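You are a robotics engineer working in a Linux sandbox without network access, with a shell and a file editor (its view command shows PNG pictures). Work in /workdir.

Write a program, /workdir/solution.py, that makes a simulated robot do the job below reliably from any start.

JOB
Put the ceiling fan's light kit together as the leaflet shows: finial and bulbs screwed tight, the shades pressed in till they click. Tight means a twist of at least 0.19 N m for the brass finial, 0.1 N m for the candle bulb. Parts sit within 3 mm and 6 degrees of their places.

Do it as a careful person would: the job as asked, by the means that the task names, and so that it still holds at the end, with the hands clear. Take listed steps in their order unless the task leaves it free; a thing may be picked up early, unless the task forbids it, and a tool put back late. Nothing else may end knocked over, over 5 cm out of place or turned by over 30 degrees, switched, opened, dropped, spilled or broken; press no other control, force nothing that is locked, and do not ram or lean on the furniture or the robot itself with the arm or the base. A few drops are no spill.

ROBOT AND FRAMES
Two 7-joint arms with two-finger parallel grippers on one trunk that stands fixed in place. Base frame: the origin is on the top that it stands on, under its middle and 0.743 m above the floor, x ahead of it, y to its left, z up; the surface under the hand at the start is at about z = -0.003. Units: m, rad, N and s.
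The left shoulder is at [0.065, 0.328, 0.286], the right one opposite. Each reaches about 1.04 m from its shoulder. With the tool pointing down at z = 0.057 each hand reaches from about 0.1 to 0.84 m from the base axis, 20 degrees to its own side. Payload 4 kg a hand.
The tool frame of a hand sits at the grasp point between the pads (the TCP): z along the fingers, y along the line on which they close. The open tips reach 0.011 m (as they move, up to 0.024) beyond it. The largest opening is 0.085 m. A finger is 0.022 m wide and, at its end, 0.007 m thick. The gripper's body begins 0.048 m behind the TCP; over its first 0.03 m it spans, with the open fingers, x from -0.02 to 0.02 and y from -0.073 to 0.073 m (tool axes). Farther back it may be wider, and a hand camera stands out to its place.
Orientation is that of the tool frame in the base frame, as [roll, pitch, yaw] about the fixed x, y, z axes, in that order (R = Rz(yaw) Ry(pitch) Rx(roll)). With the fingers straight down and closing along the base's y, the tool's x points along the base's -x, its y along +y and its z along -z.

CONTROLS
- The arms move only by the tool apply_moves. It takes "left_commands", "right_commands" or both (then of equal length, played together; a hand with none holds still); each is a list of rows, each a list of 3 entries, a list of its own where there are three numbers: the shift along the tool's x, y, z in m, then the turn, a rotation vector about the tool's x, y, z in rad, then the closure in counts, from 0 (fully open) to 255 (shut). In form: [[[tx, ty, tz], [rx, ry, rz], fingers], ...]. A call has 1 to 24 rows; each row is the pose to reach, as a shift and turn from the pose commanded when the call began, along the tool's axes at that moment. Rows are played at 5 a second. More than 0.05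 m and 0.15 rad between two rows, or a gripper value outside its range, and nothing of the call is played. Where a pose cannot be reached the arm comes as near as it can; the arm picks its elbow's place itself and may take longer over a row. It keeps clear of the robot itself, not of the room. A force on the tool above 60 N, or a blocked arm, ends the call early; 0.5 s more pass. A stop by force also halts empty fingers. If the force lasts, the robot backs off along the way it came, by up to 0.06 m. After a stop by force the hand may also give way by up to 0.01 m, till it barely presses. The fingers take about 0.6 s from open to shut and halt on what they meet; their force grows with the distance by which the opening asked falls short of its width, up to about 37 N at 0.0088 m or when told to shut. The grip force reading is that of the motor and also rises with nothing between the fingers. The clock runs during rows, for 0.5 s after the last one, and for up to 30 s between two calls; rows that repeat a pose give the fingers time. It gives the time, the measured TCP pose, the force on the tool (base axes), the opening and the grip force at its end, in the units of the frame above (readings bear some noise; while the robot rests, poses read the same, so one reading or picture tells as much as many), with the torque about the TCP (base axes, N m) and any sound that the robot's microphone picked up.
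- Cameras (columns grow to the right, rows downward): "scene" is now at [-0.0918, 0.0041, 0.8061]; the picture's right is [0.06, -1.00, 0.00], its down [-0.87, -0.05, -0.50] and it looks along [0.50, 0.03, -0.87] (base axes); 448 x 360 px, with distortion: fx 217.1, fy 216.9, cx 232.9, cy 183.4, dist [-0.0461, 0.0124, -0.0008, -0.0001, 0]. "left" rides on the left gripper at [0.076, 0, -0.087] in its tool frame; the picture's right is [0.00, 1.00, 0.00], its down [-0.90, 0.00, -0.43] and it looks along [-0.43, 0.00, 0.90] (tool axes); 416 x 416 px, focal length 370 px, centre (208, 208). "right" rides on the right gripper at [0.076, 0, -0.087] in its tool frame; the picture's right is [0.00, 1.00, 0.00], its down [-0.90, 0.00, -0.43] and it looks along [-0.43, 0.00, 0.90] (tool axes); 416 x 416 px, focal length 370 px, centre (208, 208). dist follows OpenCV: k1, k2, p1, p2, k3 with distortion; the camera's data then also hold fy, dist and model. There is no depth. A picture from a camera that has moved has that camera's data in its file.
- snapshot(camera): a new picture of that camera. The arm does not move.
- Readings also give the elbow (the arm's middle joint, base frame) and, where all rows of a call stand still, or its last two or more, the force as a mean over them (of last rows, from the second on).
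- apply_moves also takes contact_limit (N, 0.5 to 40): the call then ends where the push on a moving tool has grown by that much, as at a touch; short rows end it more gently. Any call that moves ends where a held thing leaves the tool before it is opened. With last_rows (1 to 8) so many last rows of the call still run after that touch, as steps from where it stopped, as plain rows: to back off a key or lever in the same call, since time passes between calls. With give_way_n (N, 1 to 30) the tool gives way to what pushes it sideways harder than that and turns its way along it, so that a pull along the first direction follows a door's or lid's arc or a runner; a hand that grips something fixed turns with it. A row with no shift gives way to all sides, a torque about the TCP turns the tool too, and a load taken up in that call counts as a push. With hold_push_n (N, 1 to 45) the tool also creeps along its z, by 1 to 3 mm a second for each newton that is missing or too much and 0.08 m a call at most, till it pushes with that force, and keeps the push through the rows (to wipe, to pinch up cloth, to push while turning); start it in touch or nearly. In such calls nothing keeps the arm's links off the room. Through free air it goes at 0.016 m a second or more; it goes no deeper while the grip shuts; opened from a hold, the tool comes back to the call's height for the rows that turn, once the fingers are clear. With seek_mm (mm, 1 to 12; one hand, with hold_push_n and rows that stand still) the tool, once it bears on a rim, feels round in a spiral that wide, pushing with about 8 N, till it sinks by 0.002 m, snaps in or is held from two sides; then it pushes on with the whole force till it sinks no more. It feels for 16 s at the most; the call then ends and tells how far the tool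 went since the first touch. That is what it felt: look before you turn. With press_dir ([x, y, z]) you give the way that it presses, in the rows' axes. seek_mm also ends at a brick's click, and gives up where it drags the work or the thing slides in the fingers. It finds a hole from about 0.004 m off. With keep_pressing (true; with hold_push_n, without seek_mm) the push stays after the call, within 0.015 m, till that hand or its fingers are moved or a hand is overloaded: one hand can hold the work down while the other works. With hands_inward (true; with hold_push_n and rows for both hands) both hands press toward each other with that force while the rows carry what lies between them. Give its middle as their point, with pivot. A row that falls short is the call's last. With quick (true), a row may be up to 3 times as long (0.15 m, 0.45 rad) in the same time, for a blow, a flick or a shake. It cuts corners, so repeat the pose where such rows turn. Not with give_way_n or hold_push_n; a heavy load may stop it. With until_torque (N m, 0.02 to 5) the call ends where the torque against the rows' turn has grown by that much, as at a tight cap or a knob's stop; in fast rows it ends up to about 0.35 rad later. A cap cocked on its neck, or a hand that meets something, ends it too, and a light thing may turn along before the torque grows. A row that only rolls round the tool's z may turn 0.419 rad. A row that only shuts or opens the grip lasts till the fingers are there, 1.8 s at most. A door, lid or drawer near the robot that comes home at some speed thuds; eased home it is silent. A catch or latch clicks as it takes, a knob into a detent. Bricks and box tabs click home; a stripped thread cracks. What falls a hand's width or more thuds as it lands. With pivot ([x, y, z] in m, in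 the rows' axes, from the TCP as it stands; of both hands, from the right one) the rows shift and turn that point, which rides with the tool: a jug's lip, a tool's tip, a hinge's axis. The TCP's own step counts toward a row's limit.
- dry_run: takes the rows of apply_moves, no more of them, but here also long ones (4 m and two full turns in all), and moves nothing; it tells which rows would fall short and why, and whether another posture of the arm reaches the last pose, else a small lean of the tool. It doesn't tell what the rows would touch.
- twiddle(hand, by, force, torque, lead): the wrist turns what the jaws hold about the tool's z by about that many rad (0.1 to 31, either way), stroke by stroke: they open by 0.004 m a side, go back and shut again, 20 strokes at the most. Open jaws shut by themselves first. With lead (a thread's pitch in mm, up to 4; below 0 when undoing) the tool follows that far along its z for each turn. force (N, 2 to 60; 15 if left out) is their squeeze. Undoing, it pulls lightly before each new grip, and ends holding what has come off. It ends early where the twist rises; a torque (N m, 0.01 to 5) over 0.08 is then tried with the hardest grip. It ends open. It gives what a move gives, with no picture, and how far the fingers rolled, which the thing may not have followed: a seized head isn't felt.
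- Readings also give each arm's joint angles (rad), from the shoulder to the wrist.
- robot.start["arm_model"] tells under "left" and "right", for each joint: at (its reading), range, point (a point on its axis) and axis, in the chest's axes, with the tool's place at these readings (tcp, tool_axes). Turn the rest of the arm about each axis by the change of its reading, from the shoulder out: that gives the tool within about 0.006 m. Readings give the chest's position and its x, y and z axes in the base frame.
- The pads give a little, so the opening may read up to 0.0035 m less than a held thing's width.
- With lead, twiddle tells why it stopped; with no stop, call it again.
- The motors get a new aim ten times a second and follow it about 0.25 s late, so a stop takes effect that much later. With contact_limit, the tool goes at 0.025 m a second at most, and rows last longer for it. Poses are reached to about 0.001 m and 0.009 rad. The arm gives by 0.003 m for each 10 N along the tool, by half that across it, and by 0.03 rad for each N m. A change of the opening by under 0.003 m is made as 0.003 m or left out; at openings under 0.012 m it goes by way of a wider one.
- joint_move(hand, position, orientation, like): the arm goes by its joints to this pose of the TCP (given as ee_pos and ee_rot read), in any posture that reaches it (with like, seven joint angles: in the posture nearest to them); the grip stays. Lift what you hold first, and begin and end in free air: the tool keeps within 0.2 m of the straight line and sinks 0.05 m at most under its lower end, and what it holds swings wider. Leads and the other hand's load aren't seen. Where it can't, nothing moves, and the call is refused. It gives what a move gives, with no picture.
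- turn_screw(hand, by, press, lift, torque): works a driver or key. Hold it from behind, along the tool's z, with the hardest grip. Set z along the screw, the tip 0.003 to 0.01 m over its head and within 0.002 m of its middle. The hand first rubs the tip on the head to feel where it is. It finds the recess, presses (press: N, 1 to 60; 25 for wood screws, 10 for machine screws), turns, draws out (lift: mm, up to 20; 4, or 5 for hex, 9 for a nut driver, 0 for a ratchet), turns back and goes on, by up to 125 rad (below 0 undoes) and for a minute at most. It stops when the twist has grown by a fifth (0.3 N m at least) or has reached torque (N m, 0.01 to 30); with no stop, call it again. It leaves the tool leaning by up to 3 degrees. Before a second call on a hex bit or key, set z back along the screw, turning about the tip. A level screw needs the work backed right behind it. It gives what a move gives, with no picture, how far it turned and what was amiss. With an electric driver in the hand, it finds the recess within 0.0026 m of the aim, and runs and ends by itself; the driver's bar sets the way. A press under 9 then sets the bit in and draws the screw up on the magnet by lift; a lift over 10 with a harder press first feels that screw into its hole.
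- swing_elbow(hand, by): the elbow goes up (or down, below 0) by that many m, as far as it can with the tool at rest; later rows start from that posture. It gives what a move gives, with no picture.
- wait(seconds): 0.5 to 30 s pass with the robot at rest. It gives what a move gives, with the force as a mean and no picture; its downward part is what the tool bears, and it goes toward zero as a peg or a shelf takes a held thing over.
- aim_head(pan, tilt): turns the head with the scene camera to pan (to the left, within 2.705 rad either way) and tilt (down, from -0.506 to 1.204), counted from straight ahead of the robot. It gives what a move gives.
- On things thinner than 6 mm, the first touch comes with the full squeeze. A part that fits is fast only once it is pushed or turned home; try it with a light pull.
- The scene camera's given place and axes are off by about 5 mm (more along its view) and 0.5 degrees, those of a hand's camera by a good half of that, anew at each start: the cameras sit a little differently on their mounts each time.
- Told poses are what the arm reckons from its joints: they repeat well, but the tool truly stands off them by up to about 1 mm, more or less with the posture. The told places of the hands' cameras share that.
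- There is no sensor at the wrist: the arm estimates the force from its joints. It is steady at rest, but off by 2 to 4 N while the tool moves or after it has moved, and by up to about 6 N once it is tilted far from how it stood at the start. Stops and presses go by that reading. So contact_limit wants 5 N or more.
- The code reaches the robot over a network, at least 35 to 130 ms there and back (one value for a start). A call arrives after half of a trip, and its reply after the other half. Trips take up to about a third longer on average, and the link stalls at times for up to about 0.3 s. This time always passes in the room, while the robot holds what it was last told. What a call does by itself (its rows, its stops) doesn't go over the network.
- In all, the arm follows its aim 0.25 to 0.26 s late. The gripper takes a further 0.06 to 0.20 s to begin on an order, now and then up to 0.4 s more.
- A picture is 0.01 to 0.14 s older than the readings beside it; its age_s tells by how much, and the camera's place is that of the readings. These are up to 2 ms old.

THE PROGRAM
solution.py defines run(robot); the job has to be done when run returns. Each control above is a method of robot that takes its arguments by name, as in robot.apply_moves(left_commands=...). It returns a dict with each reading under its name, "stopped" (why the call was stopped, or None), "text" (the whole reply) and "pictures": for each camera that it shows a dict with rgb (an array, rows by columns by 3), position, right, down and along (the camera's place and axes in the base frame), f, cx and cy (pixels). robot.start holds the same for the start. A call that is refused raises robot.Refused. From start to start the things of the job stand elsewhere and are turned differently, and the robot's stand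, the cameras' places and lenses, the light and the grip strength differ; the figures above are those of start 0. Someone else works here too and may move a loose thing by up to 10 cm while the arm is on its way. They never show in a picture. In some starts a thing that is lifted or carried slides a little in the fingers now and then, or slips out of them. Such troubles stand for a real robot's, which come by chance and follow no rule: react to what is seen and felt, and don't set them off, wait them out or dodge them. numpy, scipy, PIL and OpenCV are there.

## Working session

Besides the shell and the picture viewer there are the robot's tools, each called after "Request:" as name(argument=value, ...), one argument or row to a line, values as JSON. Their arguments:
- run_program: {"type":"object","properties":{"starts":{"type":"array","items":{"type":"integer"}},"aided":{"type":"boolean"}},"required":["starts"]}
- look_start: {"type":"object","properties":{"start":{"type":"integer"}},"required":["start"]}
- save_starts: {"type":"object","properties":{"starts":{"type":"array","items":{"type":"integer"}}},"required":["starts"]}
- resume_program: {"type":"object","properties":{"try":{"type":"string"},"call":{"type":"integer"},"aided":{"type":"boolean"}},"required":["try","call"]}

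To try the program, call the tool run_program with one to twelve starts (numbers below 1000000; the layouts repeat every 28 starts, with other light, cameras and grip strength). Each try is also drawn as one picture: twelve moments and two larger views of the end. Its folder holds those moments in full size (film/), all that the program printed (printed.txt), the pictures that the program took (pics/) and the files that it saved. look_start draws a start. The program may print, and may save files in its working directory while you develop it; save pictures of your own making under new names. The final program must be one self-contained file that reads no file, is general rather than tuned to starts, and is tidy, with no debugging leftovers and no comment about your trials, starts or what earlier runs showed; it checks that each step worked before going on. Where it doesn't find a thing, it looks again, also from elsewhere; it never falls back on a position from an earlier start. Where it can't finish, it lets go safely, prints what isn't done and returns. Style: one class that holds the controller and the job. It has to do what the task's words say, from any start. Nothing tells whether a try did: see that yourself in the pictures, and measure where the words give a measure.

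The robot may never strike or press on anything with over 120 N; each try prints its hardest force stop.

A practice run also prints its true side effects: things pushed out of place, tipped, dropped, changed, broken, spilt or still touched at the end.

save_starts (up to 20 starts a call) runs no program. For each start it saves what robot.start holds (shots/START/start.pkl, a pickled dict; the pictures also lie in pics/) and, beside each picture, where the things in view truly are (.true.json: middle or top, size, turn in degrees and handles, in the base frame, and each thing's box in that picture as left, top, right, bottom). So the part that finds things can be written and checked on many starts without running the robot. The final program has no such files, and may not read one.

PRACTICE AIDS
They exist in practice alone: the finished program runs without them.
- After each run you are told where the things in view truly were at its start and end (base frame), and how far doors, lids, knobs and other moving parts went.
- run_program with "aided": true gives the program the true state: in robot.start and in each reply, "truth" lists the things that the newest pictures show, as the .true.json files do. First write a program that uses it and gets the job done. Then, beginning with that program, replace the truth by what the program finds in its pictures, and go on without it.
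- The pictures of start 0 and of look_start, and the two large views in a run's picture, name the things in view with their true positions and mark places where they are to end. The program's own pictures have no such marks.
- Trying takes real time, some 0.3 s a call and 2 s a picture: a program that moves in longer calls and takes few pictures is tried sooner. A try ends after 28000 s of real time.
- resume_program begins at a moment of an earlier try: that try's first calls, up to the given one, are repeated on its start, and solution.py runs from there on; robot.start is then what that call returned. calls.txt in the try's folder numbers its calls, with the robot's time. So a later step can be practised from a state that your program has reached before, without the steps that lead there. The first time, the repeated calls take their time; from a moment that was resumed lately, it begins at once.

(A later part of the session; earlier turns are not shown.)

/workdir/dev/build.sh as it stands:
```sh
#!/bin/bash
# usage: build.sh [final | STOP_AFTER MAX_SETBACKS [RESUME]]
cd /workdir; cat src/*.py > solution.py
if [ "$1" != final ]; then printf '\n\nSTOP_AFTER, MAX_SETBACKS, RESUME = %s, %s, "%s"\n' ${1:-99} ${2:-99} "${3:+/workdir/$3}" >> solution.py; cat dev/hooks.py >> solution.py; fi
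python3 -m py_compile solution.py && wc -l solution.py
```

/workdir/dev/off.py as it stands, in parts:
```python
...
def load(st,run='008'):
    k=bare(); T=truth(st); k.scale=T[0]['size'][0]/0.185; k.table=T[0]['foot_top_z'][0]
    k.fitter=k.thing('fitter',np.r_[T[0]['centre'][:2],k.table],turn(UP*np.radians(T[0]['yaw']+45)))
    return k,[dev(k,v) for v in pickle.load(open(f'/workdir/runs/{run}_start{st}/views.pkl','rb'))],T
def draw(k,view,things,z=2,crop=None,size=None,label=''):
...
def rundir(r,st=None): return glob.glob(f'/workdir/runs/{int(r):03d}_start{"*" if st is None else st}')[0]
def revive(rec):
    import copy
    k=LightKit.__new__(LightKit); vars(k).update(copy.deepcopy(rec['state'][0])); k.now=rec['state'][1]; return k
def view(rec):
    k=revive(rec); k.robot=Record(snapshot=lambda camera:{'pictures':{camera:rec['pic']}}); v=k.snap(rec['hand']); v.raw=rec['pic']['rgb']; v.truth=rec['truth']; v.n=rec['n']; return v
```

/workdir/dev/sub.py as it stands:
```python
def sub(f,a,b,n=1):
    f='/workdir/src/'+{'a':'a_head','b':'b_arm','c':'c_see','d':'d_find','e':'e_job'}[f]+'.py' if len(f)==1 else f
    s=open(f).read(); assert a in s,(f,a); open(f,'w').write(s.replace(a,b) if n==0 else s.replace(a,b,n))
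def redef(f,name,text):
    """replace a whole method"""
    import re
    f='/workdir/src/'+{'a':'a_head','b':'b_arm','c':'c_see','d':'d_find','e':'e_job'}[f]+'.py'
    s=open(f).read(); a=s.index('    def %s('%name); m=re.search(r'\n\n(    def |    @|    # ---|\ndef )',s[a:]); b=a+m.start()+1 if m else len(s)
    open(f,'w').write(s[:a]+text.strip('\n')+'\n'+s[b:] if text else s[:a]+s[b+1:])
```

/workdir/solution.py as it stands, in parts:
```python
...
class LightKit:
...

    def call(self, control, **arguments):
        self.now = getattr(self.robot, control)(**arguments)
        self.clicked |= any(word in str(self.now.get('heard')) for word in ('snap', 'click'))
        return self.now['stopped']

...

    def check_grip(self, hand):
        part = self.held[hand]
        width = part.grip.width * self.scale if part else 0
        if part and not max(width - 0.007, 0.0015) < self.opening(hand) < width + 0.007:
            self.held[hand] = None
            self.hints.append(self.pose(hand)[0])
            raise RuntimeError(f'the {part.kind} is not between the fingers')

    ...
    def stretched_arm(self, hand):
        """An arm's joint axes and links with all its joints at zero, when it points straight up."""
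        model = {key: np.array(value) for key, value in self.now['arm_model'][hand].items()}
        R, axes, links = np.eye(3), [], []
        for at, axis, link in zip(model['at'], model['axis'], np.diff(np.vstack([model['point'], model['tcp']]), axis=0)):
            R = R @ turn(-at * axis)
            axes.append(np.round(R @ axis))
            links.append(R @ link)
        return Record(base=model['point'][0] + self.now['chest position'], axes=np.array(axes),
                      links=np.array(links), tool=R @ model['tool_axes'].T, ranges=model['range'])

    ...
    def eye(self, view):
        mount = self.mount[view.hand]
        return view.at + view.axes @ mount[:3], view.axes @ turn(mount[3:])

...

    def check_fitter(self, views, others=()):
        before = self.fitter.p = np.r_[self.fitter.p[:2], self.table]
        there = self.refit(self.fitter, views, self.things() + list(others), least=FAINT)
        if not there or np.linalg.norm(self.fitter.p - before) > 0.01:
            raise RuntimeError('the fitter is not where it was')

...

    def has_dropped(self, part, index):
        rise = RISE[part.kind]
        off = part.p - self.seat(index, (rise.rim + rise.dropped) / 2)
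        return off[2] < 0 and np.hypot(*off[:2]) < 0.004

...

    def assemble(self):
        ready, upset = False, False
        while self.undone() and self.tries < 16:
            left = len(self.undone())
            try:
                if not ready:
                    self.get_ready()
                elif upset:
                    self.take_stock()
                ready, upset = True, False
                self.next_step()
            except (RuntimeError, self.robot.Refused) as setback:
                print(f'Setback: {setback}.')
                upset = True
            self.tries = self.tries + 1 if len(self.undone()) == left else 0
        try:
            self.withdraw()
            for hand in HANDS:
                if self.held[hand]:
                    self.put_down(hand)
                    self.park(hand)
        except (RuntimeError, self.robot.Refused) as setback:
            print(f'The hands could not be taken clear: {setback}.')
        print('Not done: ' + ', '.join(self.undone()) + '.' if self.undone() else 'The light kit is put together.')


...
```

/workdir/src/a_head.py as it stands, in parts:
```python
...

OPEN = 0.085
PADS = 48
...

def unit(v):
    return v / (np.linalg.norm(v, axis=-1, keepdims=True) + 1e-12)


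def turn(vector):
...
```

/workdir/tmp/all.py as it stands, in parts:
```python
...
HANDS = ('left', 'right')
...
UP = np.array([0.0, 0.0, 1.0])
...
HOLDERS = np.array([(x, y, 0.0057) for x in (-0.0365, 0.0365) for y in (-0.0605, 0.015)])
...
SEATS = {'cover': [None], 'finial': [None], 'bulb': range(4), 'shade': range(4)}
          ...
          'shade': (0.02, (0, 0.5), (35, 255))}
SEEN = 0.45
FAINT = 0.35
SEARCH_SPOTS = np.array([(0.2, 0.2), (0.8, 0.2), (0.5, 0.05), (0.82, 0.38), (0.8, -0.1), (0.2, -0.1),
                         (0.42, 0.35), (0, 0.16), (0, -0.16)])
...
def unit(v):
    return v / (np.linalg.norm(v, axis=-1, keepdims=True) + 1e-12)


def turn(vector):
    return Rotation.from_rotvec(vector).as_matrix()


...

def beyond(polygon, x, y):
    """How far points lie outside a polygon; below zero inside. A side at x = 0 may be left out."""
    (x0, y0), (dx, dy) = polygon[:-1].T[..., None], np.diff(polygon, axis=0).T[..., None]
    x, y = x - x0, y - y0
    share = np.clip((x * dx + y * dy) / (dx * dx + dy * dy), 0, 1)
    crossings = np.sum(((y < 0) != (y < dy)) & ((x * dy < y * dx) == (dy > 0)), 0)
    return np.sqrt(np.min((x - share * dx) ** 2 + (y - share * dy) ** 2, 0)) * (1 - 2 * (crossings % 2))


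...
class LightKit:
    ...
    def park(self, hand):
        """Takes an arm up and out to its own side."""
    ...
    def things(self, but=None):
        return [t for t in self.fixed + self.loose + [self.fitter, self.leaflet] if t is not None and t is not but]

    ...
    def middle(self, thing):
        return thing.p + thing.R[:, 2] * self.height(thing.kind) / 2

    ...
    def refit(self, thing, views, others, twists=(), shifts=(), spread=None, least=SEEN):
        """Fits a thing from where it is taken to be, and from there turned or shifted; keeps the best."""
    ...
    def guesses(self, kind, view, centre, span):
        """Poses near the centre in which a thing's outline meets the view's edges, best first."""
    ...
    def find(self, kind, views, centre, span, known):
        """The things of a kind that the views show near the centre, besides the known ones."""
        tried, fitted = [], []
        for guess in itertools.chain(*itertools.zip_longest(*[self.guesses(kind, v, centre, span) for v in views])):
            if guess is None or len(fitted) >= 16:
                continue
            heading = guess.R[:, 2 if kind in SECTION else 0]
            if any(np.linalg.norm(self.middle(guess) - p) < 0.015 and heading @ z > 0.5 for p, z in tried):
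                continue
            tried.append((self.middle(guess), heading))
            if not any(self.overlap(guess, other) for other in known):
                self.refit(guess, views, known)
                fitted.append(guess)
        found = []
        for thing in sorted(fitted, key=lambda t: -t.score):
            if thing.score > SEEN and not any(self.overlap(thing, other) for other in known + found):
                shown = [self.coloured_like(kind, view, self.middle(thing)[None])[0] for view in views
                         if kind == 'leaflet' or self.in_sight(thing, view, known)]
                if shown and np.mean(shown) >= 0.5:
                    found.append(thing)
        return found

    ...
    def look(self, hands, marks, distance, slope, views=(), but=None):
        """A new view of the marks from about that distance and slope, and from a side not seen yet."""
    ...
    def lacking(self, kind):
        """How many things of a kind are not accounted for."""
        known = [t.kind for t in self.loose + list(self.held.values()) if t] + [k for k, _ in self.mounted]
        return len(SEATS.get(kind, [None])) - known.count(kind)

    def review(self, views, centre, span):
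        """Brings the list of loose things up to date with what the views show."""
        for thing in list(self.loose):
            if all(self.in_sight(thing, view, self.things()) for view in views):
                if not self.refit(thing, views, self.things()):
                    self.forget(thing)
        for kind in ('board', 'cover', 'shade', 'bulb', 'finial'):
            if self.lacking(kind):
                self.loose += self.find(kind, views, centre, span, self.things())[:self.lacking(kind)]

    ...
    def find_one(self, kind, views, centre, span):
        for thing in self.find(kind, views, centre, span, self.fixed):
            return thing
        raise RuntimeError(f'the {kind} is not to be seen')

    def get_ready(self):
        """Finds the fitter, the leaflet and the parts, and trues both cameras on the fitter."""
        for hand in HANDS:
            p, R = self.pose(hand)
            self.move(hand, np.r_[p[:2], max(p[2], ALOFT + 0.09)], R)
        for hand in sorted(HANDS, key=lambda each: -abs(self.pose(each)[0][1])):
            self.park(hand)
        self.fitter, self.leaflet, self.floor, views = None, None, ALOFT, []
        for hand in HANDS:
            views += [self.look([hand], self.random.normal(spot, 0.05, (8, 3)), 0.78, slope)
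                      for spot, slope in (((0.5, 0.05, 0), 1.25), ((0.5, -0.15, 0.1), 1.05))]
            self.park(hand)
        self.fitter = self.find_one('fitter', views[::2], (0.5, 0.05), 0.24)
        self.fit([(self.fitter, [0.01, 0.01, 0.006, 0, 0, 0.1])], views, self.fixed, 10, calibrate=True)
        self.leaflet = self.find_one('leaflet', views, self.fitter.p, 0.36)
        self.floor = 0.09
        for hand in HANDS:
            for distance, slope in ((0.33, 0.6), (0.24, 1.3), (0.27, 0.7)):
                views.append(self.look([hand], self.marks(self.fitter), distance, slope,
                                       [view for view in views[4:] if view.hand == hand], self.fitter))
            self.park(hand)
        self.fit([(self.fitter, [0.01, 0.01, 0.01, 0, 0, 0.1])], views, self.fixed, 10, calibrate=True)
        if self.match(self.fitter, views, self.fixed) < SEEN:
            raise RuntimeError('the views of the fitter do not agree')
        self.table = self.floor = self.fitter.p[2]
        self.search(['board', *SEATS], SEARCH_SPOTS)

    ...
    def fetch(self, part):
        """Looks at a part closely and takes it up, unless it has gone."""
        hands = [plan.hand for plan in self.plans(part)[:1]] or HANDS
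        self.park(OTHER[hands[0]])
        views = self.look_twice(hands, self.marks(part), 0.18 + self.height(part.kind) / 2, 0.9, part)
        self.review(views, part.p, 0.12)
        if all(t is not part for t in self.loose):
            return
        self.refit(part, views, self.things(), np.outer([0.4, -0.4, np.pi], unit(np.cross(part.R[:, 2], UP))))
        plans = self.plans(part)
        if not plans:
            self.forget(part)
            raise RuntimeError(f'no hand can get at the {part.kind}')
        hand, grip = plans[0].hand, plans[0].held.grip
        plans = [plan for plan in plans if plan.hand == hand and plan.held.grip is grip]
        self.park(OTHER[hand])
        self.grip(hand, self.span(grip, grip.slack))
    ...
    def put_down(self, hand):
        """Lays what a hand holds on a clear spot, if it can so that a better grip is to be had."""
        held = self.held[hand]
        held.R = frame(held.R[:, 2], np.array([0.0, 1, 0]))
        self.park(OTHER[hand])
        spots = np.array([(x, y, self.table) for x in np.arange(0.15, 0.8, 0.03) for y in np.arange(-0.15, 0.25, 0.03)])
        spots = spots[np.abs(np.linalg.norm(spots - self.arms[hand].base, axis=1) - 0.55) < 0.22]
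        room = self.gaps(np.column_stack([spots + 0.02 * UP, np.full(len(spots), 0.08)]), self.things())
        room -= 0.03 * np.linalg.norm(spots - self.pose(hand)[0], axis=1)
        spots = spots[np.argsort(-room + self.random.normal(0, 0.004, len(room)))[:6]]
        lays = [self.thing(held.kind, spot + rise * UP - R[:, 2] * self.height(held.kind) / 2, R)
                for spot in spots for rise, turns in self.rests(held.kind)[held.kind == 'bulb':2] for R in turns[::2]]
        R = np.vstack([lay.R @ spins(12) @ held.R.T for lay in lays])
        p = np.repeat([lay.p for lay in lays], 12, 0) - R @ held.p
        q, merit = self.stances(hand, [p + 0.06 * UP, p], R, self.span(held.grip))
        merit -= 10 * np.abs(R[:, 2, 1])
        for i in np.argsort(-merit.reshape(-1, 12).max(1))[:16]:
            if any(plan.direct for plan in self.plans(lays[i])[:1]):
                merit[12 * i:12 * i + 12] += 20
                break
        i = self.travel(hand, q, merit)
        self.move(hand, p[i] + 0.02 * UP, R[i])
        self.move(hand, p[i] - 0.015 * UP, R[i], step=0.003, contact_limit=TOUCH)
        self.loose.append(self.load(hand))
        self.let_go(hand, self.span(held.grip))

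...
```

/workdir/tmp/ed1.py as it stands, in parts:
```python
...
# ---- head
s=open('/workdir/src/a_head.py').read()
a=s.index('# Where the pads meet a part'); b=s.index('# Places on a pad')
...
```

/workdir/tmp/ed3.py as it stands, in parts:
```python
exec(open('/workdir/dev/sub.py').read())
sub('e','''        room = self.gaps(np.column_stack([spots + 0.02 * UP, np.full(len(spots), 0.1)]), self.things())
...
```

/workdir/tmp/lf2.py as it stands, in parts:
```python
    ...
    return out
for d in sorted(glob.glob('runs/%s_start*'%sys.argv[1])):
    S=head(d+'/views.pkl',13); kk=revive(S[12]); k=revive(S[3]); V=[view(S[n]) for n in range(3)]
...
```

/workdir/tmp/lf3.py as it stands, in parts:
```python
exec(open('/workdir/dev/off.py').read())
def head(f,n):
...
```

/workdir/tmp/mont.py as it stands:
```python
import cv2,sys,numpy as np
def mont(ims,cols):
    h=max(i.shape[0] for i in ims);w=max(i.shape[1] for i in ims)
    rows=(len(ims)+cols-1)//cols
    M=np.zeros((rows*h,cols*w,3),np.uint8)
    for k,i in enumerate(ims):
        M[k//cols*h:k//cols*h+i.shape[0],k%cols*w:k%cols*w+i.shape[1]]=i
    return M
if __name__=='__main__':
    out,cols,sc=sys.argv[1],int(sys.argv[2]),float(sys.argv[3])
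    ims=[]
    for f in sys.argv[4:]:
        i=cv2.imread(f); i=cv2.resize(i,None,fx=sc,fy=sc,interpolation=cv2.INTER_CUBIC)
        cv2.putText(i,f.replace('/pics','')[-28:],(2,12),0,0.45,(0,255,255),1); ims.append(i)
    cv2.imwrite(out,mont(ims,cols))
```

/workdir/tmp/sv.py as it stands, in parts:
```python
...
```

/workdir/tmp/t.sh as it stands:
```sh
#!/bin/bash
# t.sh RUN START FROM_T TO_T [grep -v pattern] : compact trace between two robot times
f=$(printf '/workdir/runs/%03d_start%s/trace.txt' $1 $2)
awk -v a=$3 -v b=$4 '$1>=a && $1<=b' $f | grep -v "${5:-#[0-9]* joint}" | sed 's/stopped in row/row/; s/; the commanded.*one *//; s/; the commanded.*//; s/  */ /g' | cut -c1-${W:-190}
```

View /workdir/tmp/v.png

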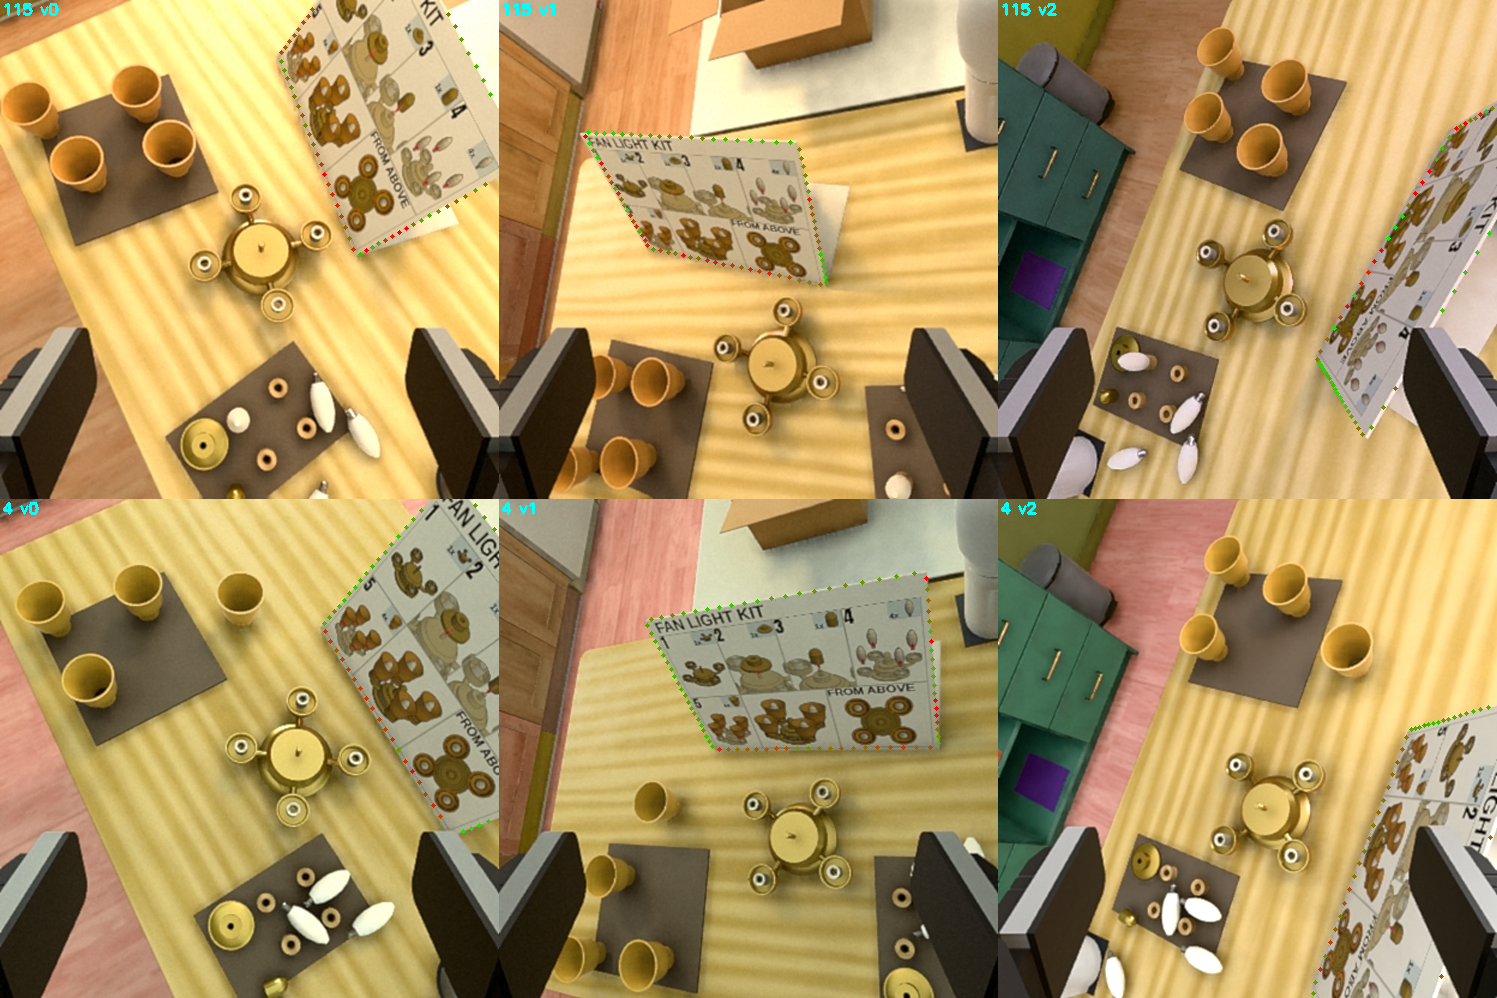

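```bash
cd /workdir && cat > tmp/e.py <<'EOF'
exec(open('dev/sub.py').read())
sub('d','''        for hand in HANDS:
            views += [self.look([hand], self.random.normal(spot, 0.05, (8, 3)), 0.78, slope)
                      for spot, slope in (((0.5, 0.05, 0), 1.25), ((0.5, -0.15, 0.1), 1.05))]
            self.park(hand)
        self.fitter = self.find_one('fitter', views[::2], (0.5, 0.05), 0.24)
''','''        for hand, sights in SURVEY.items():
            views += [self.look([hand], self.random.normal(spot, 0.05, (8, 3)), 0.78, slope) for spot, slope in sights]
            self.park(hand)
        self.fitter = self.find_one('fitter', views[::2], AHEAD, 0.24)
''')
sub('d','views[4:] if','views[3:] if')
sub('a','''SEARCH_SPOTS =''','''# Where the cameras look: first over the whole work place, at these slopes, then more closely for the parts.
AHEAD = (0.5, 0.05, 0)
SURVEY = {'left': [(AHEAD, 1.25), ((0.5, -0.15, 0.1), 1.05)], 'right': [(AHEAD, 1.25)]}
SEARCH_SPOTS =''')
sub('a','''SEEN = 0.45''','''# The share of an outline that must lie on edges: for a thing to count as found, and as still there.
SEEN = 0.45''')
sub('d','''        found = []
        for thing in sorted(fitted, key=lambda t: -t.score):
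            if thing.score > SEEN and''','''        found, least = [], FAINT if kind == 'leaflet' else SEEN
        for thing in sorted(fitted, key=lambda t: -t.score):
            if thing.score > least and''')
sub('d','''                self.refit(guess, views, known)
''','''                self.refit(guess, views, known, least=FAINT)
''')
sub('e','''        spots = np.array([(x, y, self.table) for x in np.arange(0.15, 0.8, 0.03) for y in np.arange(-0.15, 0.25, 0.03)])
''','''        spots = self.fitter.p + 0.03 * np.array(list(itertools.product(range(-11, 11), range(-8, 6), [0])))
''')
EOF
python3 tmp/e.py
cat > tmp/bd.py <<'EOF'
exec(open('/workdir/dev/off.py').read())
def head(f,n):
    out=[]; f=open(f,'rb')
    for i in range(n): out.append(pickle.load(f))
    return out
for d in sorted(glob.glob('runs/%s_start*'%sys.argv[1])):
    S=head(d+'/views.pkl',13); k=revive(S[11]); V=[view(S[n]) for n in (10,11)]
    B=k.find('board',V,np.r_[0.2,0.2,k.table],0.24,k.things())
    out=[]
    for b in B[:3]:
        c=b.p+b.R@HOLDERS.mean(0)*k.scale; R=b.R@turn(np.pi*UP); f=k.thing('board',c-R@HOLDERS.mean(0)*k.scale,R); k.refit(f,V,k.things(),least=0)
        out.append('%.2f %s yaw%.0f flip %.2f'%(b.score,np.round(b.p[:2],3),np.degrees(np.arctan2(b.R[1,0],b.R[0,0])),f.score))
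    print(d[9:],out,flush=True)
EOF
(python3 tmp/bd.py 044 > tmp/o1.txt 2>&1 &) ; python3 tmp/bd.py 045 > tmp/o2.txt 2>&1; sleep 25; cat tmp/o1.txt tmp/o2.txt
```

```text
start1 ['0.67 [0.219 0.21 ] yaw5 flip 0.55', '0.55 [0.223 0.163] yaw-175 flip 0.67']
start12 ['0.75 [0.27  0.274] yaw6 flip 0.62', '0.62 [0.274 0.23 ] yaw-174 flip 0.75']
start2 ['0.63 [0.265 0.243] yaw3 flip 0.52', '0.52 [0.267 0.197] yaw-177 flip 0.63']
start28 ['0.64 [0.252 0.183] yaw-5 flip 0.52', '0.51 [0.248 0.141] yaw175 flip 0.65']
start31 ['0.73 [0.246 0.212] yaw-0 flip 0.60', '0.60 [0.246 0.167] yaw180 flip 0.73']
start33 ['0.65 [0.261 0.205] yaw-6 flip 0.56', '0.55 [0.256 0.16 ] yaw174 flip 0.65']
start36 ['0.64 [0.246 0.185] yaw-5 flip 0.53', '0.53 [0.242 0.139] yaw175 flip 0.64']
start37 ['0.68 [0.237 0.231] yaw-0 flip 0.57', '0.57 [0.237 0.185] yaw180 flip 0.68']
start4 ['0.72 [0.237 0.17 ] yaw-4 flip 0.60', '0.60 [0.233 0.127] yaw176 flip 0.72']
start41 ['0.64 [0.233 0.205] yaw-4 flip 0.52', '0.51 [0.23  0.157] yaw176 flip 0.64']
start112 ['0.70 [0.252 0.183] yaw-5 flip 0.57', '0.57 [0.248 0.141] yaw175 flip 0.70']
start115 ['0.69 [0.246 0.211] yaw-0 flip 0.56', '0.56 [0.246 0.166] yaw179 flip 0.69']
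start118 ['0.63 [0.287 0.221] yaw1 flip 0.53', '0.53 [0.287 0.177] yaw-179 flip 0.63']
start119 ['0.62 [0.266 0.252] yaw-2 flip 0.50', '0.50 [0.264 0.207] yaw178 flip 0.62']
start122 ['0.64 [0.272 0.254] yaw6 flip 0.50', '0.50 [0.277 0.207] yaw-174 flip 0.64']
start124 ['0.75 [0.27  0.275] yaw6 flip 0.62', '0.62 [0.274 0.231] yaw-174 flip 0.75']
start14 ['0.53 [0.286 0.201] yaw-1 flip 0.42']
start146 ['0.70 [0.286 0.22 ] yaw1 flip 0.59', '0.58 [0.286 0.176] yaw-179 flip 0.70']
start16 ['0.48 [0.29  0.195] yaw-0 flip 0.35']
start17 ['0.63 [0.217 0.215] yaw2 flip 0.51', '0.52 [0.218 0.171] yaw-178 flip 0.63']
```

```bash
cd /workdir && for s in 044_start2 044_start28 044_start41 045_start14 045_start16; do echo $s; grep '<board' runs/$s/trace.txt | sed 's/  */ /g' | cut -c1-130 | head -8; done; python3 tmp/sv.py 45 14 2 1.5 10 11; cp tmp/v.png tmp/a.png; python3 tmp/sv.py 45 16 2 1.5 10 11; python3 -c "
import cv2,numpy as np
cv2.imwrite('tmp/v.png',np.vstack([cv2.imread('tmp/a.png'),cv2.imread('tmp/v.png')]))"
```

```text
044_start2
 105.7 29 found <board [0.2647 0.243 0.0039] [1. 0.05 0. ] 0.63 err[0.3 0. 5.1]>
 105.7 29 found <board [0.2672 0.1967 0.0042] [-1. -0.06 0. ] 0.52 err[-2.2 46.3 4.8]>
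 309.6 65 refit <board [0.2656 0.2441 0.004 ] [1. 0.06 0. ] 0.78 err[-0.6 -1.1 5. ]> [v28 v29] True
1168.7 110 refit <board [0.265 0.2438 0.0037] [1. 0.06 0. ] 0.77 err[-0. -0.8 5.3]> [v84 v85] True
044_start28
 118.7 25 found <board [0.252 0.183 0.0033] [ 1. -0.09 0. ] 0.64 err[-0. -0. 4.7]>
 118.7 25 found <board [0.2483 0.1411 0.0034] [-1. 0.09 0. ] 0.51 err[ 3.7 41.9 4.6]>
 561.9 66 refit <board [0.2522 0.1834 0.0033] [ 1. -0.09 0. ] 0.66 err[-0.2 -0.4 4.7]> [v40 v41] True
 899.4 86 refit <board [0.2509 0.182 0.0028] [ 1. -0.09 0. ] 0.71 err[0.1 1. 5.2]> [v66 v67] True
1083.4 96 refit <board [0.2513 0.1825 0.0027] [ 1. -0.08 0. ] 0.68 err[-0.3 0.5 5.3]> [v79 v80] True
044_start41
 110.9 27 found <board [ 0.2333 0.2051 -0.0018] [ 1. -0.08 0. ] 0.64 err[-0.3 0.9 6.8]>
 110.9 27 found <board [ 0.2297 0.1574 -0.0018] [-1. 0.08 0. ] 0.51 err[ 3.3 48.6 6.8]>
 263.9 53 refit <board [ 0.2329 0.206 -0.0016] [ 1. -0.07 0. ] 0.73 err[0.1 0. 6.6]> [v26 v27] True
 501.8 68 refit <board [ 0.2334 0.2065 -0.0026] [ 1. -0.07 0. ] 0.70 err[-0.4 -0.5 7.6]> [v41 v42] True
 681.1 82 refit <board [ 0.2325 0.206 -0.002 ] [ 1. -0.07 0. ] 0.73 err[ 0.5 -0. 7. ]> [v54 v55] True
 844.8 90 refit <board [ 0.2329 0.205 -0.0023] [ 1. -0.07 0. ] 0.72 err[0.1 1. 7.3]> [v67 v68] True
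045_start14
 104.0 27 found <board [ 0.2862 0.2014 -0.0022] [ 1. -0.02 0. ] 0.53>
 657.2 86 refit <board [ 0.2852 0.2015 -0.0025] [ 1. -0.02 0. ] 0.72> [v52 v53] True
045_start16
 103.1 29 found <board [0.2897 0.1951 0.0038] [ 1. -0. 0.] 0.48>
```

View /workdir/tmp/v.png

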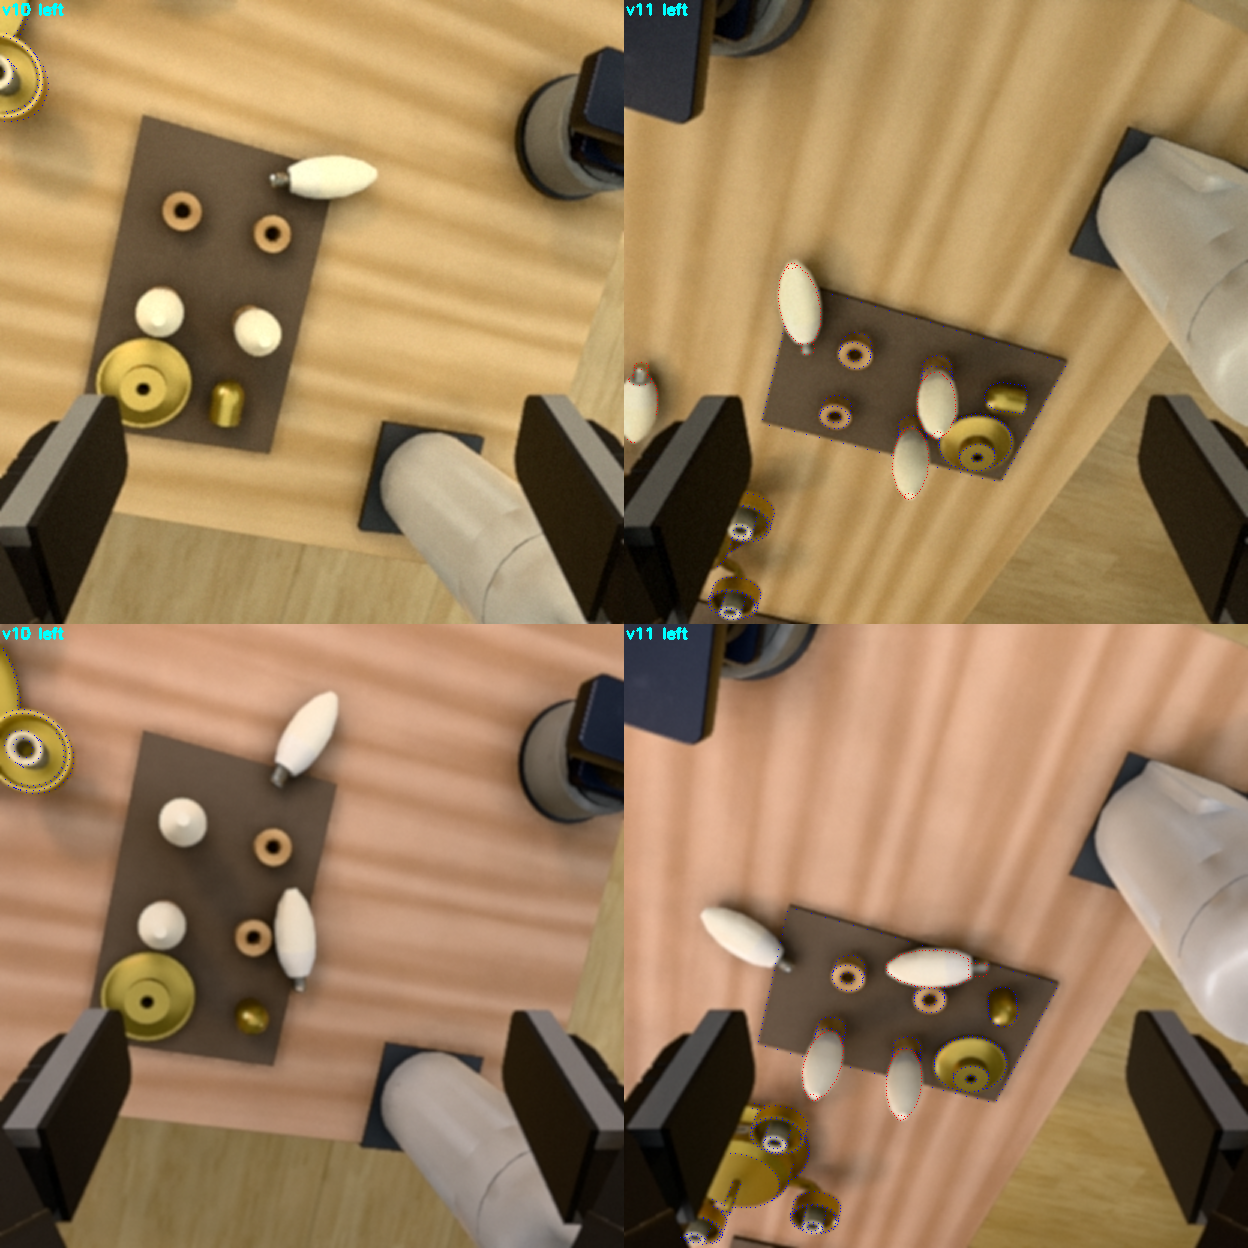

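```bash
cd /workdir && W=170 tmp/t.sh 45 16 100 200 | head -50
```

```text
 103.1 19 snap left v11 [-0.025 0.128 0.406] [ 0.48 0.15 -0.87]
 103.1 29 found <board [0.2897 0.1951 0.0038] [ 1. -0. 0.] 0.48>
 103.1 30 found <cover [0.3241 0.273 0.0154] [0. 0. 1.] 0.70>
 103.1 31 found no shade
 103.1 35 found <bulb [0.3233 0.1367 0.047 ] [ 0.06 -0.03 1. ] 0.64>
 103.1 35 found <bulb [0.2208 0.205 0.0199] [ 0.31 -0.95 -0.05] 0.58>
 103.1 35 found <bulb [0.3249 0.2092 0.0445] [0.09 0.02 1. ] 0.58>
 103.1 37 found <finial [0.2428 0.2734 0.0204] [-0.02 -0.06 1. ] 0.63>
 130.6 38 snap left v12 [0.699 0.271 0.451] [ 0.22 -0.16 -0.96]
 134.4 38 snap left v13 [ 0.728 -0.024 0.406] [ 0.16 0.48 -0.87]
 134.4 40 found <shade [0.7394 0.2773 0.0446] [-0.01 0.01 1. ] 0.77>
 134.4 40 found <shade [0.7527 0.1515 0.045 ] [-0.01 0.02 1. ] 0.76>
 134.4 40 found <shade [0.87 0.1083 0.0449] [-0.01 0.01 1. ] 0.62>
 134.4 40 found <shade [0.9076 0.2679 0.0448] [-0.01 0. 1. ] 0.61>
 134.4 42 found no bulb
 144.6 42 snap left v14 [0.501 0.433 0.406] [ 0. -0.49 -0.87]
 152.0 42 snap left v15 [0.276 0.126 0.406] [ 0.47 0.15 -0.87]
 152.0 42 refit <cover [0.3259 0.2729 0.0141] [0.02 0.03 1. ] 0.72> [v14 v15] True
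 152.0 42 refit <bulb [0.3242 0.1376 0.0487] [0.07 0.04 1. ] 0.63> [v14 v15] True
 152.0 42 refit <bulb [0.3245 0.2099 0.0485] [0.08 0.02 1. ] 0.62> [v14 v15] True
 152.0 42 refit <shade [0.7539 0.1512 0.0433] [-0.01 0.01 1. ] 0.61> [v14 v15] True
 152.0 44 found no bulb
 158.1 44 STEP at call 45 scale 0.969 table -0.0020
 158.1 44 >secure_bulb
 158.1 44 >fetch <bulb [0.2208 0.205 0.0199] [ 0.31 -0.95 -0.05] 0.58>
 158.1 45 plans <bulb [0.2208 0.205 0.0199] [ 0.31 -0.95 -0.05] 0.58> 9 [plan(7.2 left direct=True z=[ 0.11 0.67 -0.73] lean=55)]
 172.5 45 snap left v16 [0.31 0.329 0.179] [-0.41 -0.57 -0.72]
 186.1 46 snap left v17 [0.22 0.049 0.179] [-0. 0.7 -0.72]
 186.1 46 refit <bulb [0.2207 0.2058 0.0194] [ 0.31 -0.95 0.01] 0.65> [v16 v17] True
 186.1 46 refit <finial [0.2429 0.2737 0.0198] [-0.01 -0.03 1. ] 0.72> [v16 v17] True
 186.1 47 found no bulb
 186.1 47 refit <bulb [0.2208 0.2074 0.0194] [ 0.33 -0.94 0.08] 0.66> [v16 v17] True
 186.1 48 plans <bulb [0.2208 0.2074 0.0194] [ 0.33 -0.94 0.08] 0.66> 7 [plan(9.0 left direct=True z=[ 0.03 0.71 -0.71] lean=45)]
 189.7 48 #51 apply l [0.2461, 0.1388, 0.1096] F[1.6, 0.2, 1.6] M0.27 w0.0355 rows2 
 196.2 48 snap left v18 [0.252 0.041 0.095] [-0.19 0.9 -0.38]
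 196.2 48 refit <bulb [0.2207 0.2055 0.0191] [ 0.31 -0.95 0.02] 0.71> [v16 v17 v18] True
 197.1 48 #54 apply l [0.2174, 0.157, 0.0657] F[1.3, -0.4, 0.8] M0.52 w0.0355 rows1 
 199.4 48 #55 apply l [0.2175, 0.1904, 0.0358] F[1.5, -2.0, 2.8] M0.53 w0.0355 rows9 
 199.4 48 off [-1.2 -0.1 0.1]
```

```bash
cd /workdir && cat >> dev/off.py <<'EOF'
def head(f,n):
    out=[]; f=open(f,'rb')
    for i in range(n):
        try: out.append(pickle.load(f))
        except Exception: break
    return out
EOF
cat > tmp/b16.py <<'EOF'
exec(open('/workdir/dev/off.py').read())
S=head(rundir(45,16)+'/views.pkl',13); k=revive(S[12]); V=[view(S[n]) for n in (10,11)]
k.loose=[t for t in k.loose if t.kind!='bulb']
for v in V:
    G=k.guesses('bulb',v,np.r_[0.2,0.2,0],0.24)
    print(len(G),[i for i,g in enumerate(G) if np.linalg.norm(k.middle(g)[:2]-[0.24,0.04])<0.04][:10])
rf=k.refit
def r2(t,*a,**kw):
    m=k.middle(t); z=t.R[:,2]; kw['least']=0; r=rf(t,*a,**kw); print(np.round(m,3),np.round(z,2),'->',np.round(k.middle(t),3),np.round(t.R[:,2],2),'%.2f'%t.score); return r
k.refit=r2
for t in k.find('bulb',V,np.r_[0.2,0.2,0],0.24,k.things()): print(k.middle(t),t.score)
EOF
python3 tmp/b16.py
```

```text
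963 [3, 4, 10, 14, 18, 23, 24, 25, 31, 33]
757 [3, 10, 11, 13, 23, 24, 25, 35, 36, 39]
[0.221 0.206 0.018] [ 0.31 -0.95  0.  ] -> [0.221 0.205 0.02 ] [ 0.31 -0.95 -0.05] 0.58
[0.326 0.212 0.045] [0. 0. 1.] -> [0.325 0.209 0.045] [0.09 0.02 1.  ] 0.58
[0.323 0.137 0.045] [0. 0. 1.] -> [0.323 0.137 0.047] [ 0.06 -0.03  1.  ] 0.64
[0.221 0.2   0.022] [-0.61  0.68  0.41] -> [0.22  0.2   0.023] [-0.54  0.73  0.42] 0.32
[0.248 0.053 0.022] [-0.28 -0.87  0.41] -> [0.249 0.054 0.02 ] [-0.29 -0.83  0.47] 0.44
[0.248 0.047 0.022] [0.28 0.87 0.41] -> [0.248 0.049 0.022] [0.33 0.9  0.3 ] 0.32
[0.218 0.203 0.022] [ 0.1   0.91 -0.41] -> [0.217 0.202 0.023] [ 0.06  0.93 -0.37] 0.27
[0.389 0.347 0.022] [-0.28 -0.87 -0.41] -> [0.388 0.347 0.021] [-0.29 -0.86 -0.43] 0.07
[0.362 0.137 0.018] [-1.  0.  0.] -> [0.363 0.136 0.021] [-0.99 -0.1  -0.07] 0.22
[0.386 0.344 0.022] [0.46 0.79 0.41] -> [0.387 0.345 0.023] [0.46 0.77 0.43] 0.06
[0.254 0.065 0.045] [0. 0. 1.] -> [0.254 0.065 0.042] [ 0.1  -0.06  0.99] 0.29
[0.38  0.323 0.045] [0. 0. 1.] -> [0.38  0.322 0.044] [ 0.01 -0.05  1.  ] 0.04
[0.362 0.218 0.018] [-0.98 -0.21  0.  ] -> [0.363 0.219 0.018] [-1.   -0.07  0.03] 0.20
[0.383 0.332 0.022] [-0.46 -0.79  0.41] -> [0.383 0.332 0.022] [-0.44 -0.79  0.42] 0.05
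[0.389 0.35  0.045] [0. 0. 1.] -> [0.389 0.349 0.043] [-0.02  0.04  1.  ] 0.04
[0.338 0.137 0.022] [-0.89 -0.19  0.41] -> [0.338 0.138 0.023] [-0.88 -0.16  0.45] 0.23
[0.3233 0.1367 0.047 ] 0.6363335729937752
[0.2208 0.205  0.0199] 0.5848256758678795
[0.3249 0.2092 0.0445] 0.5758903062212243
```

```bash
cd /workdir && cat > tmp/e.py <<'EOF'
exec(open('dev/sub.py').read())
sub('d','''                self.refit(guess, views, known, least=FAINT)
                fitted.append(guess)
''','''                if self.refit(guess, views, known, least=0.8 * FAINT) and kind in SEATS:
                    self.refit(guess, views, known, tilts(guess.R[:, 2]))
                fitted.append(guess)
''')
sub('e','np.outer([0.4, -0.4, np.pi], unit(np.cross(part.R[:, 2], UP))))','tilts(part.R[:, 2]))')
sub('a','''def beyond(''','''def tilts(axis):
    """Turns that raise an axis a little, lower it, and set it end for end."""
    return np.outer([0.4, -0.4, np.pi], unit(np.cross(axis, UP)))


def beyond(''')
sub('d',"('board', 'cover', 'shade', 'bulb', 'finial')","('board', 'cover', 'shade', 'bulb', 'board', 'finial')")
EOF
python3 tmp/e.py
cat > tmp/fa.py <<'EOF'
exec(open('/workdir/dev/off.py').read())
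for d in sorted(glob.glob('runs/%s_start*'%sys.argv[1])):
    S=head(d+'/views.pkl',14); k=revive(S[11]); out=[]
    f=k.find
    def f2(kind,*a):
        r=f(kind,*a)
        if r: out.append(kind[:2]+' '+' '.join('%.0f'%(100*t.score) for t in r))
        return r
    k.find=f2; t0=time.time()
    k.review([view(S[n]) for n in (10,11)],np.r_[0.2,0.2,k.table],0.24)
    k.review([view(S[n]) for n in (12,13)],np.r_[0.8,0.2,k.table],0.24)
    print(d[14:],' | '.join(out),[n for n in SEATS if k.lacking(n)],'%.0fs'%(time.time()-t0),flush=True)
EOF
(python3 tmp/fa.py 044 > tmp/o1.txt 2>&1 &) ; python3 tmp/fa.py 045 > tmp/o2.txt 2>&1; sleep 45; cat tmp/o1.txt tmp/o2.txt
```

```text
1 bo 67 55 | co 80 | bu 71 71 70 65 | fi 60 48 | sh 86 82 79 76 [] 25s
12 bo 75 62 | co 80 | bu 75 70 70 70 | fi 63 51 | sh 81 69 69 ['shade'] 22s
2 bo 63 52 | co 66 | bu 68 66 65 62 | sh 82 79 71 69 ['finial'] 32s
28 bo 64 51 | co 74 | bu 65 62 60 57 | fi 50 | sh 80 79 69 67 [] 29s
31 bo 73 60 | co 85 | bu 79 77 73 73 | fi 66 | sh 87 85 83 73 [] 23s
33 bo 65 55 | co 77 | bu 65 64 63 63 | fi 52 | sh 84 84 79 77 [] 26s
36 bo 64 53 | co 81 | bu 74 68 67 65 | fi 60 | sh 80 79 70 ['shade'] 25s
37 bo 68 57 | co 80 | bu 74 71 69 67 | fi 60 | sh 88 85 84 78 [] 32s
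4 bo 72 60 | co 78 | bu 71 69 66 63 | fi 63 | sh 86 82 73 ['shade'] 25s
41 bo 64 51 | co 80 | bu 71 65 64 62 | fi 63 | sh 88 84 84 81 [] 33s
112 bo 70 57 | co 82 | bu 78 73 73 71 | fi 63 | sh 86 86 72 71 [] 21s
115 bo 69 56 | co 78 | bu 72 71 70 62 | fi 65 | sh 82 82 76 63 [] 29s
118 bo 63 53 | co 74 | bu 68 66 62 61 | fi 61 | sh 84 82 75 70 [] 24s
119 bo 62 50 | co 75 | bu 66 66 64 61 | fi 50 | sh 80 78 72 ['shade'] 29s
122 bo 64 50 | co 74 | bu 71 70 67 66 | fi 60 | sh 83 74 73 62 [] 23s
124 bo 75 62 | co 80 | bu 73 70 70 58 | fi 61 46 | sh 82 76 69 ['shade'] 22s
14 bo 53 | co 70 | bu 63 63 55 55 | fi 50 | sh 78 77 70 64 [] 25s
146 bo 70 58 | co 79 | bu 72 71 69 69 | fi 63 | sh 85 83 67 65 [] 24s
16 bo 48 | co 70 | bu 64 63 58 58 | fi 64 | sh 77 76 62 61 [] 21s
17 bo 63 52 | co 84 | bu 73 73 72 68 | fi 64 | sh 88 85 76 75 [] 20s
```

```bash
cd /workdir && cat > tmp/e.py <<'EOF'
exec(open('dev/sub.py').read())
s=open('src/a_head.py').read()
a=s.index('OPEN = 0.085'); b=s.index('\n\n\ndef unit')
s=s[:a]+'''OPEN = 0.085  # the hand's largest opening
PADS = 48  # so many of a hand's balls stand for the fingers' ends
KNUCKLE = (0.019, 0.041)  # where a finger meets a shade's rim: out from the pad, back from the tip
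ROOM = 0.025  # clearance that an arm keeps on its way
ALOFT = 0.27  # height that an arm keeps over ground that it has not seen
CEILING = 0.65  # height under which detours stay
BACK = 0.06  # distance from which a hand comes straight in, and to which it draws back
CARRY = 0.165  # height at which a part's lower end is brought over the fitter
TOUCH = 7  # push that counts as a touch, N
HARDEST = 44  # push at which a shade that has not clicked is left off, N
TIGHT = 0.45  # torque read at the wrist at which a thread is tight, N m
STROKE = 5.0  # turn of the wrist between two grips, rad
ROLL = 0.015  # how far a lying bulb may roll by itself
TUCKED = np.array([0, -0.75, 0, 2.2, 0, 1.35, 0])  # a folded arm, which swings round in little room
JOINT_WEIGHTS = np.array([1, 1, 1, 0.7, 0.35, 0.4, 0.15])  # how much each joint's turn moves the hand
CAMERA_AT = np.array([0.076, 0, -0.087])
CAMERA_AXES = np.array([[0, -0.9026, -0.4305], [1, 0, 0], [0, -0.4305, 0.9026]])'''+s[b:]
open('src/a_head.py','w').write(s)
sub('b','''        R, axes, links = np.eye(3), [], []
        for at, axis, link in zip(model['at'], model['axis'], np.diff(np.vstack([model['point'], model['tcp']]), axis=0)):
''','''        points = np.vstack([model['point'], model['tcp']])
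        R, axes, links = np.eye(3), [], []
        for at, axis, link in zip(model['at'], model['axis'], np.diff(points, axis=0)):
''')
EOF
python3 tmp/e.py; dev/build.sh final; awk 'length>120{print FILENAME": "FNR": "length}' solution.py; python3 -m pyflakes solution.py 2>&1 | head; python3 - <<'EOF'
import ast
t=ast.parse(open('/workdir/solution.py').read())
for n in ast.walk(t):
    if isinstance(n,ast.FunctionDef) and not ast.get_docstring(n) and n.end_lineno-n.lineno>2: print(n.name,n.end_lineno-n.lineno,end='; ')
EOF
```

```text
1346 solution.py
python3.13: No module named pyflakes
__init__ 13; call 3; grip 4; check_grip 6; project 3; in_sight 3; find_one 3; check_fitter 4; has_dropped 3; assemble 23; passable 3; # notes (dev only)
Shade pinch (tool tilted 14deg w/ flare, TCP at rim height-2mm, mid-wall r=.0385*s/.984) holds upright; width reads .0041. Seated centre z .082 (s .984, table -.002); on cup rim .092. 29 N via inner-side pinch didn't tip fitter.
Sounds come as reply['heard'] (e.g. 'thud'). 'left_mean force' key exists for still rows. Rows are relative to COMMANDED pose (kept between calls unless stopped); after a press commanded is deeper than measured.
One-sided pinch press up to 44 N: NO click, no retention (1 mm reversible step at 19 N).
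SHADE CLICK: release shade, press both sides of rim with fingertips (opening .076 at s=.984, vertical, TCP z .1377 at touch, rim z .1235) -> heard 'snap' at 23 N, 1 mm step. ~1.8 N per mm commanded.
Straight-poke capture only ~1-1.5 mm for cover/finial/bulb. Rim->seated depth: cover 34mm, finial 5mm, bulb 8.3mm. Released on rim => falls (floor!). Fitter didn't tip at 48 N on a socket (self-locking by finger friction).
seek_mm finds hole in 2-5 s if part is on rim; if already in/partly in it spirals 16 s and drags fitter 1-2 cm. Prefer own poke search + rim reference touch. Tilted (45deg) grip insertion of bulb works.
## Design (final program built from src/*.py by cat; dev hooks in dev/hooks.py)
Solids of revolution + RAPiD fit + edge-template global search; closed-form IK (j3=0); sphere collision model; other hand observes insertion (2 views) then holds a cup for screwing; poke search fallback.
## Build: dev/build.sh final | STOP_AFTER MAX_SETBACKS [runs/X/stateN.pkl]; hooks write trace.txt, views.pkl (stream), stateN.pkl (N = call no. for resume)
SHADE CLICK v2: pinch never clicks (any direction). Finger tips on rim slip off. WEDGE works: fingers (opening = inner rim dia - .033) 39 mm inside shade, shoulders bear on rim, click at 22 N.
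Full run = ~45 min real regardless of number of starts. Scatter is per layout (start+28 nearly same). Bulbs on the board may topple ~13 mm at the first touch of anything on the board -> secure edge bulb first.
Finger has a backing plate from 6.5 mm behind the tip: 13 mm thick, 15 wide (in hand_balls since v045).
```

```bash
cd /workdir && cat > tmp/e.py <<'EOF'
exec(open('dev/sub.py').read())
def doc(f,sig,text): sub(f,sig+'\n',sig+'\n        """'+text+'"""\n')
doc('b','def call(self, control, **arguments):','Runs a control, keeps its readings and listens for a click; tells why it was stopped, if it was.')
doc('b','def check_grip(self, hand):','Tells by the opening that a part is still held; a lost one is later sought near the hand.')
doc('e','def check_fitter(self, views, others=()):','Brings the place of the fitter, which stands loose on the table, up to date.')
doc('e','def has_dropped(self, part, index):',"Whether a part has gone past the seat's rim.")
doc('e','def assemble(self):','Works through the leaflet, takes stock after each setback, and ends with the hands empty and clear.')
EOF
python3 tmp/e.py; dev/build.sh final; cp solution.py bak/v046.py; dev/build.sh 99 14
```

```text
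1351 solution.py
1448 solution.py
```

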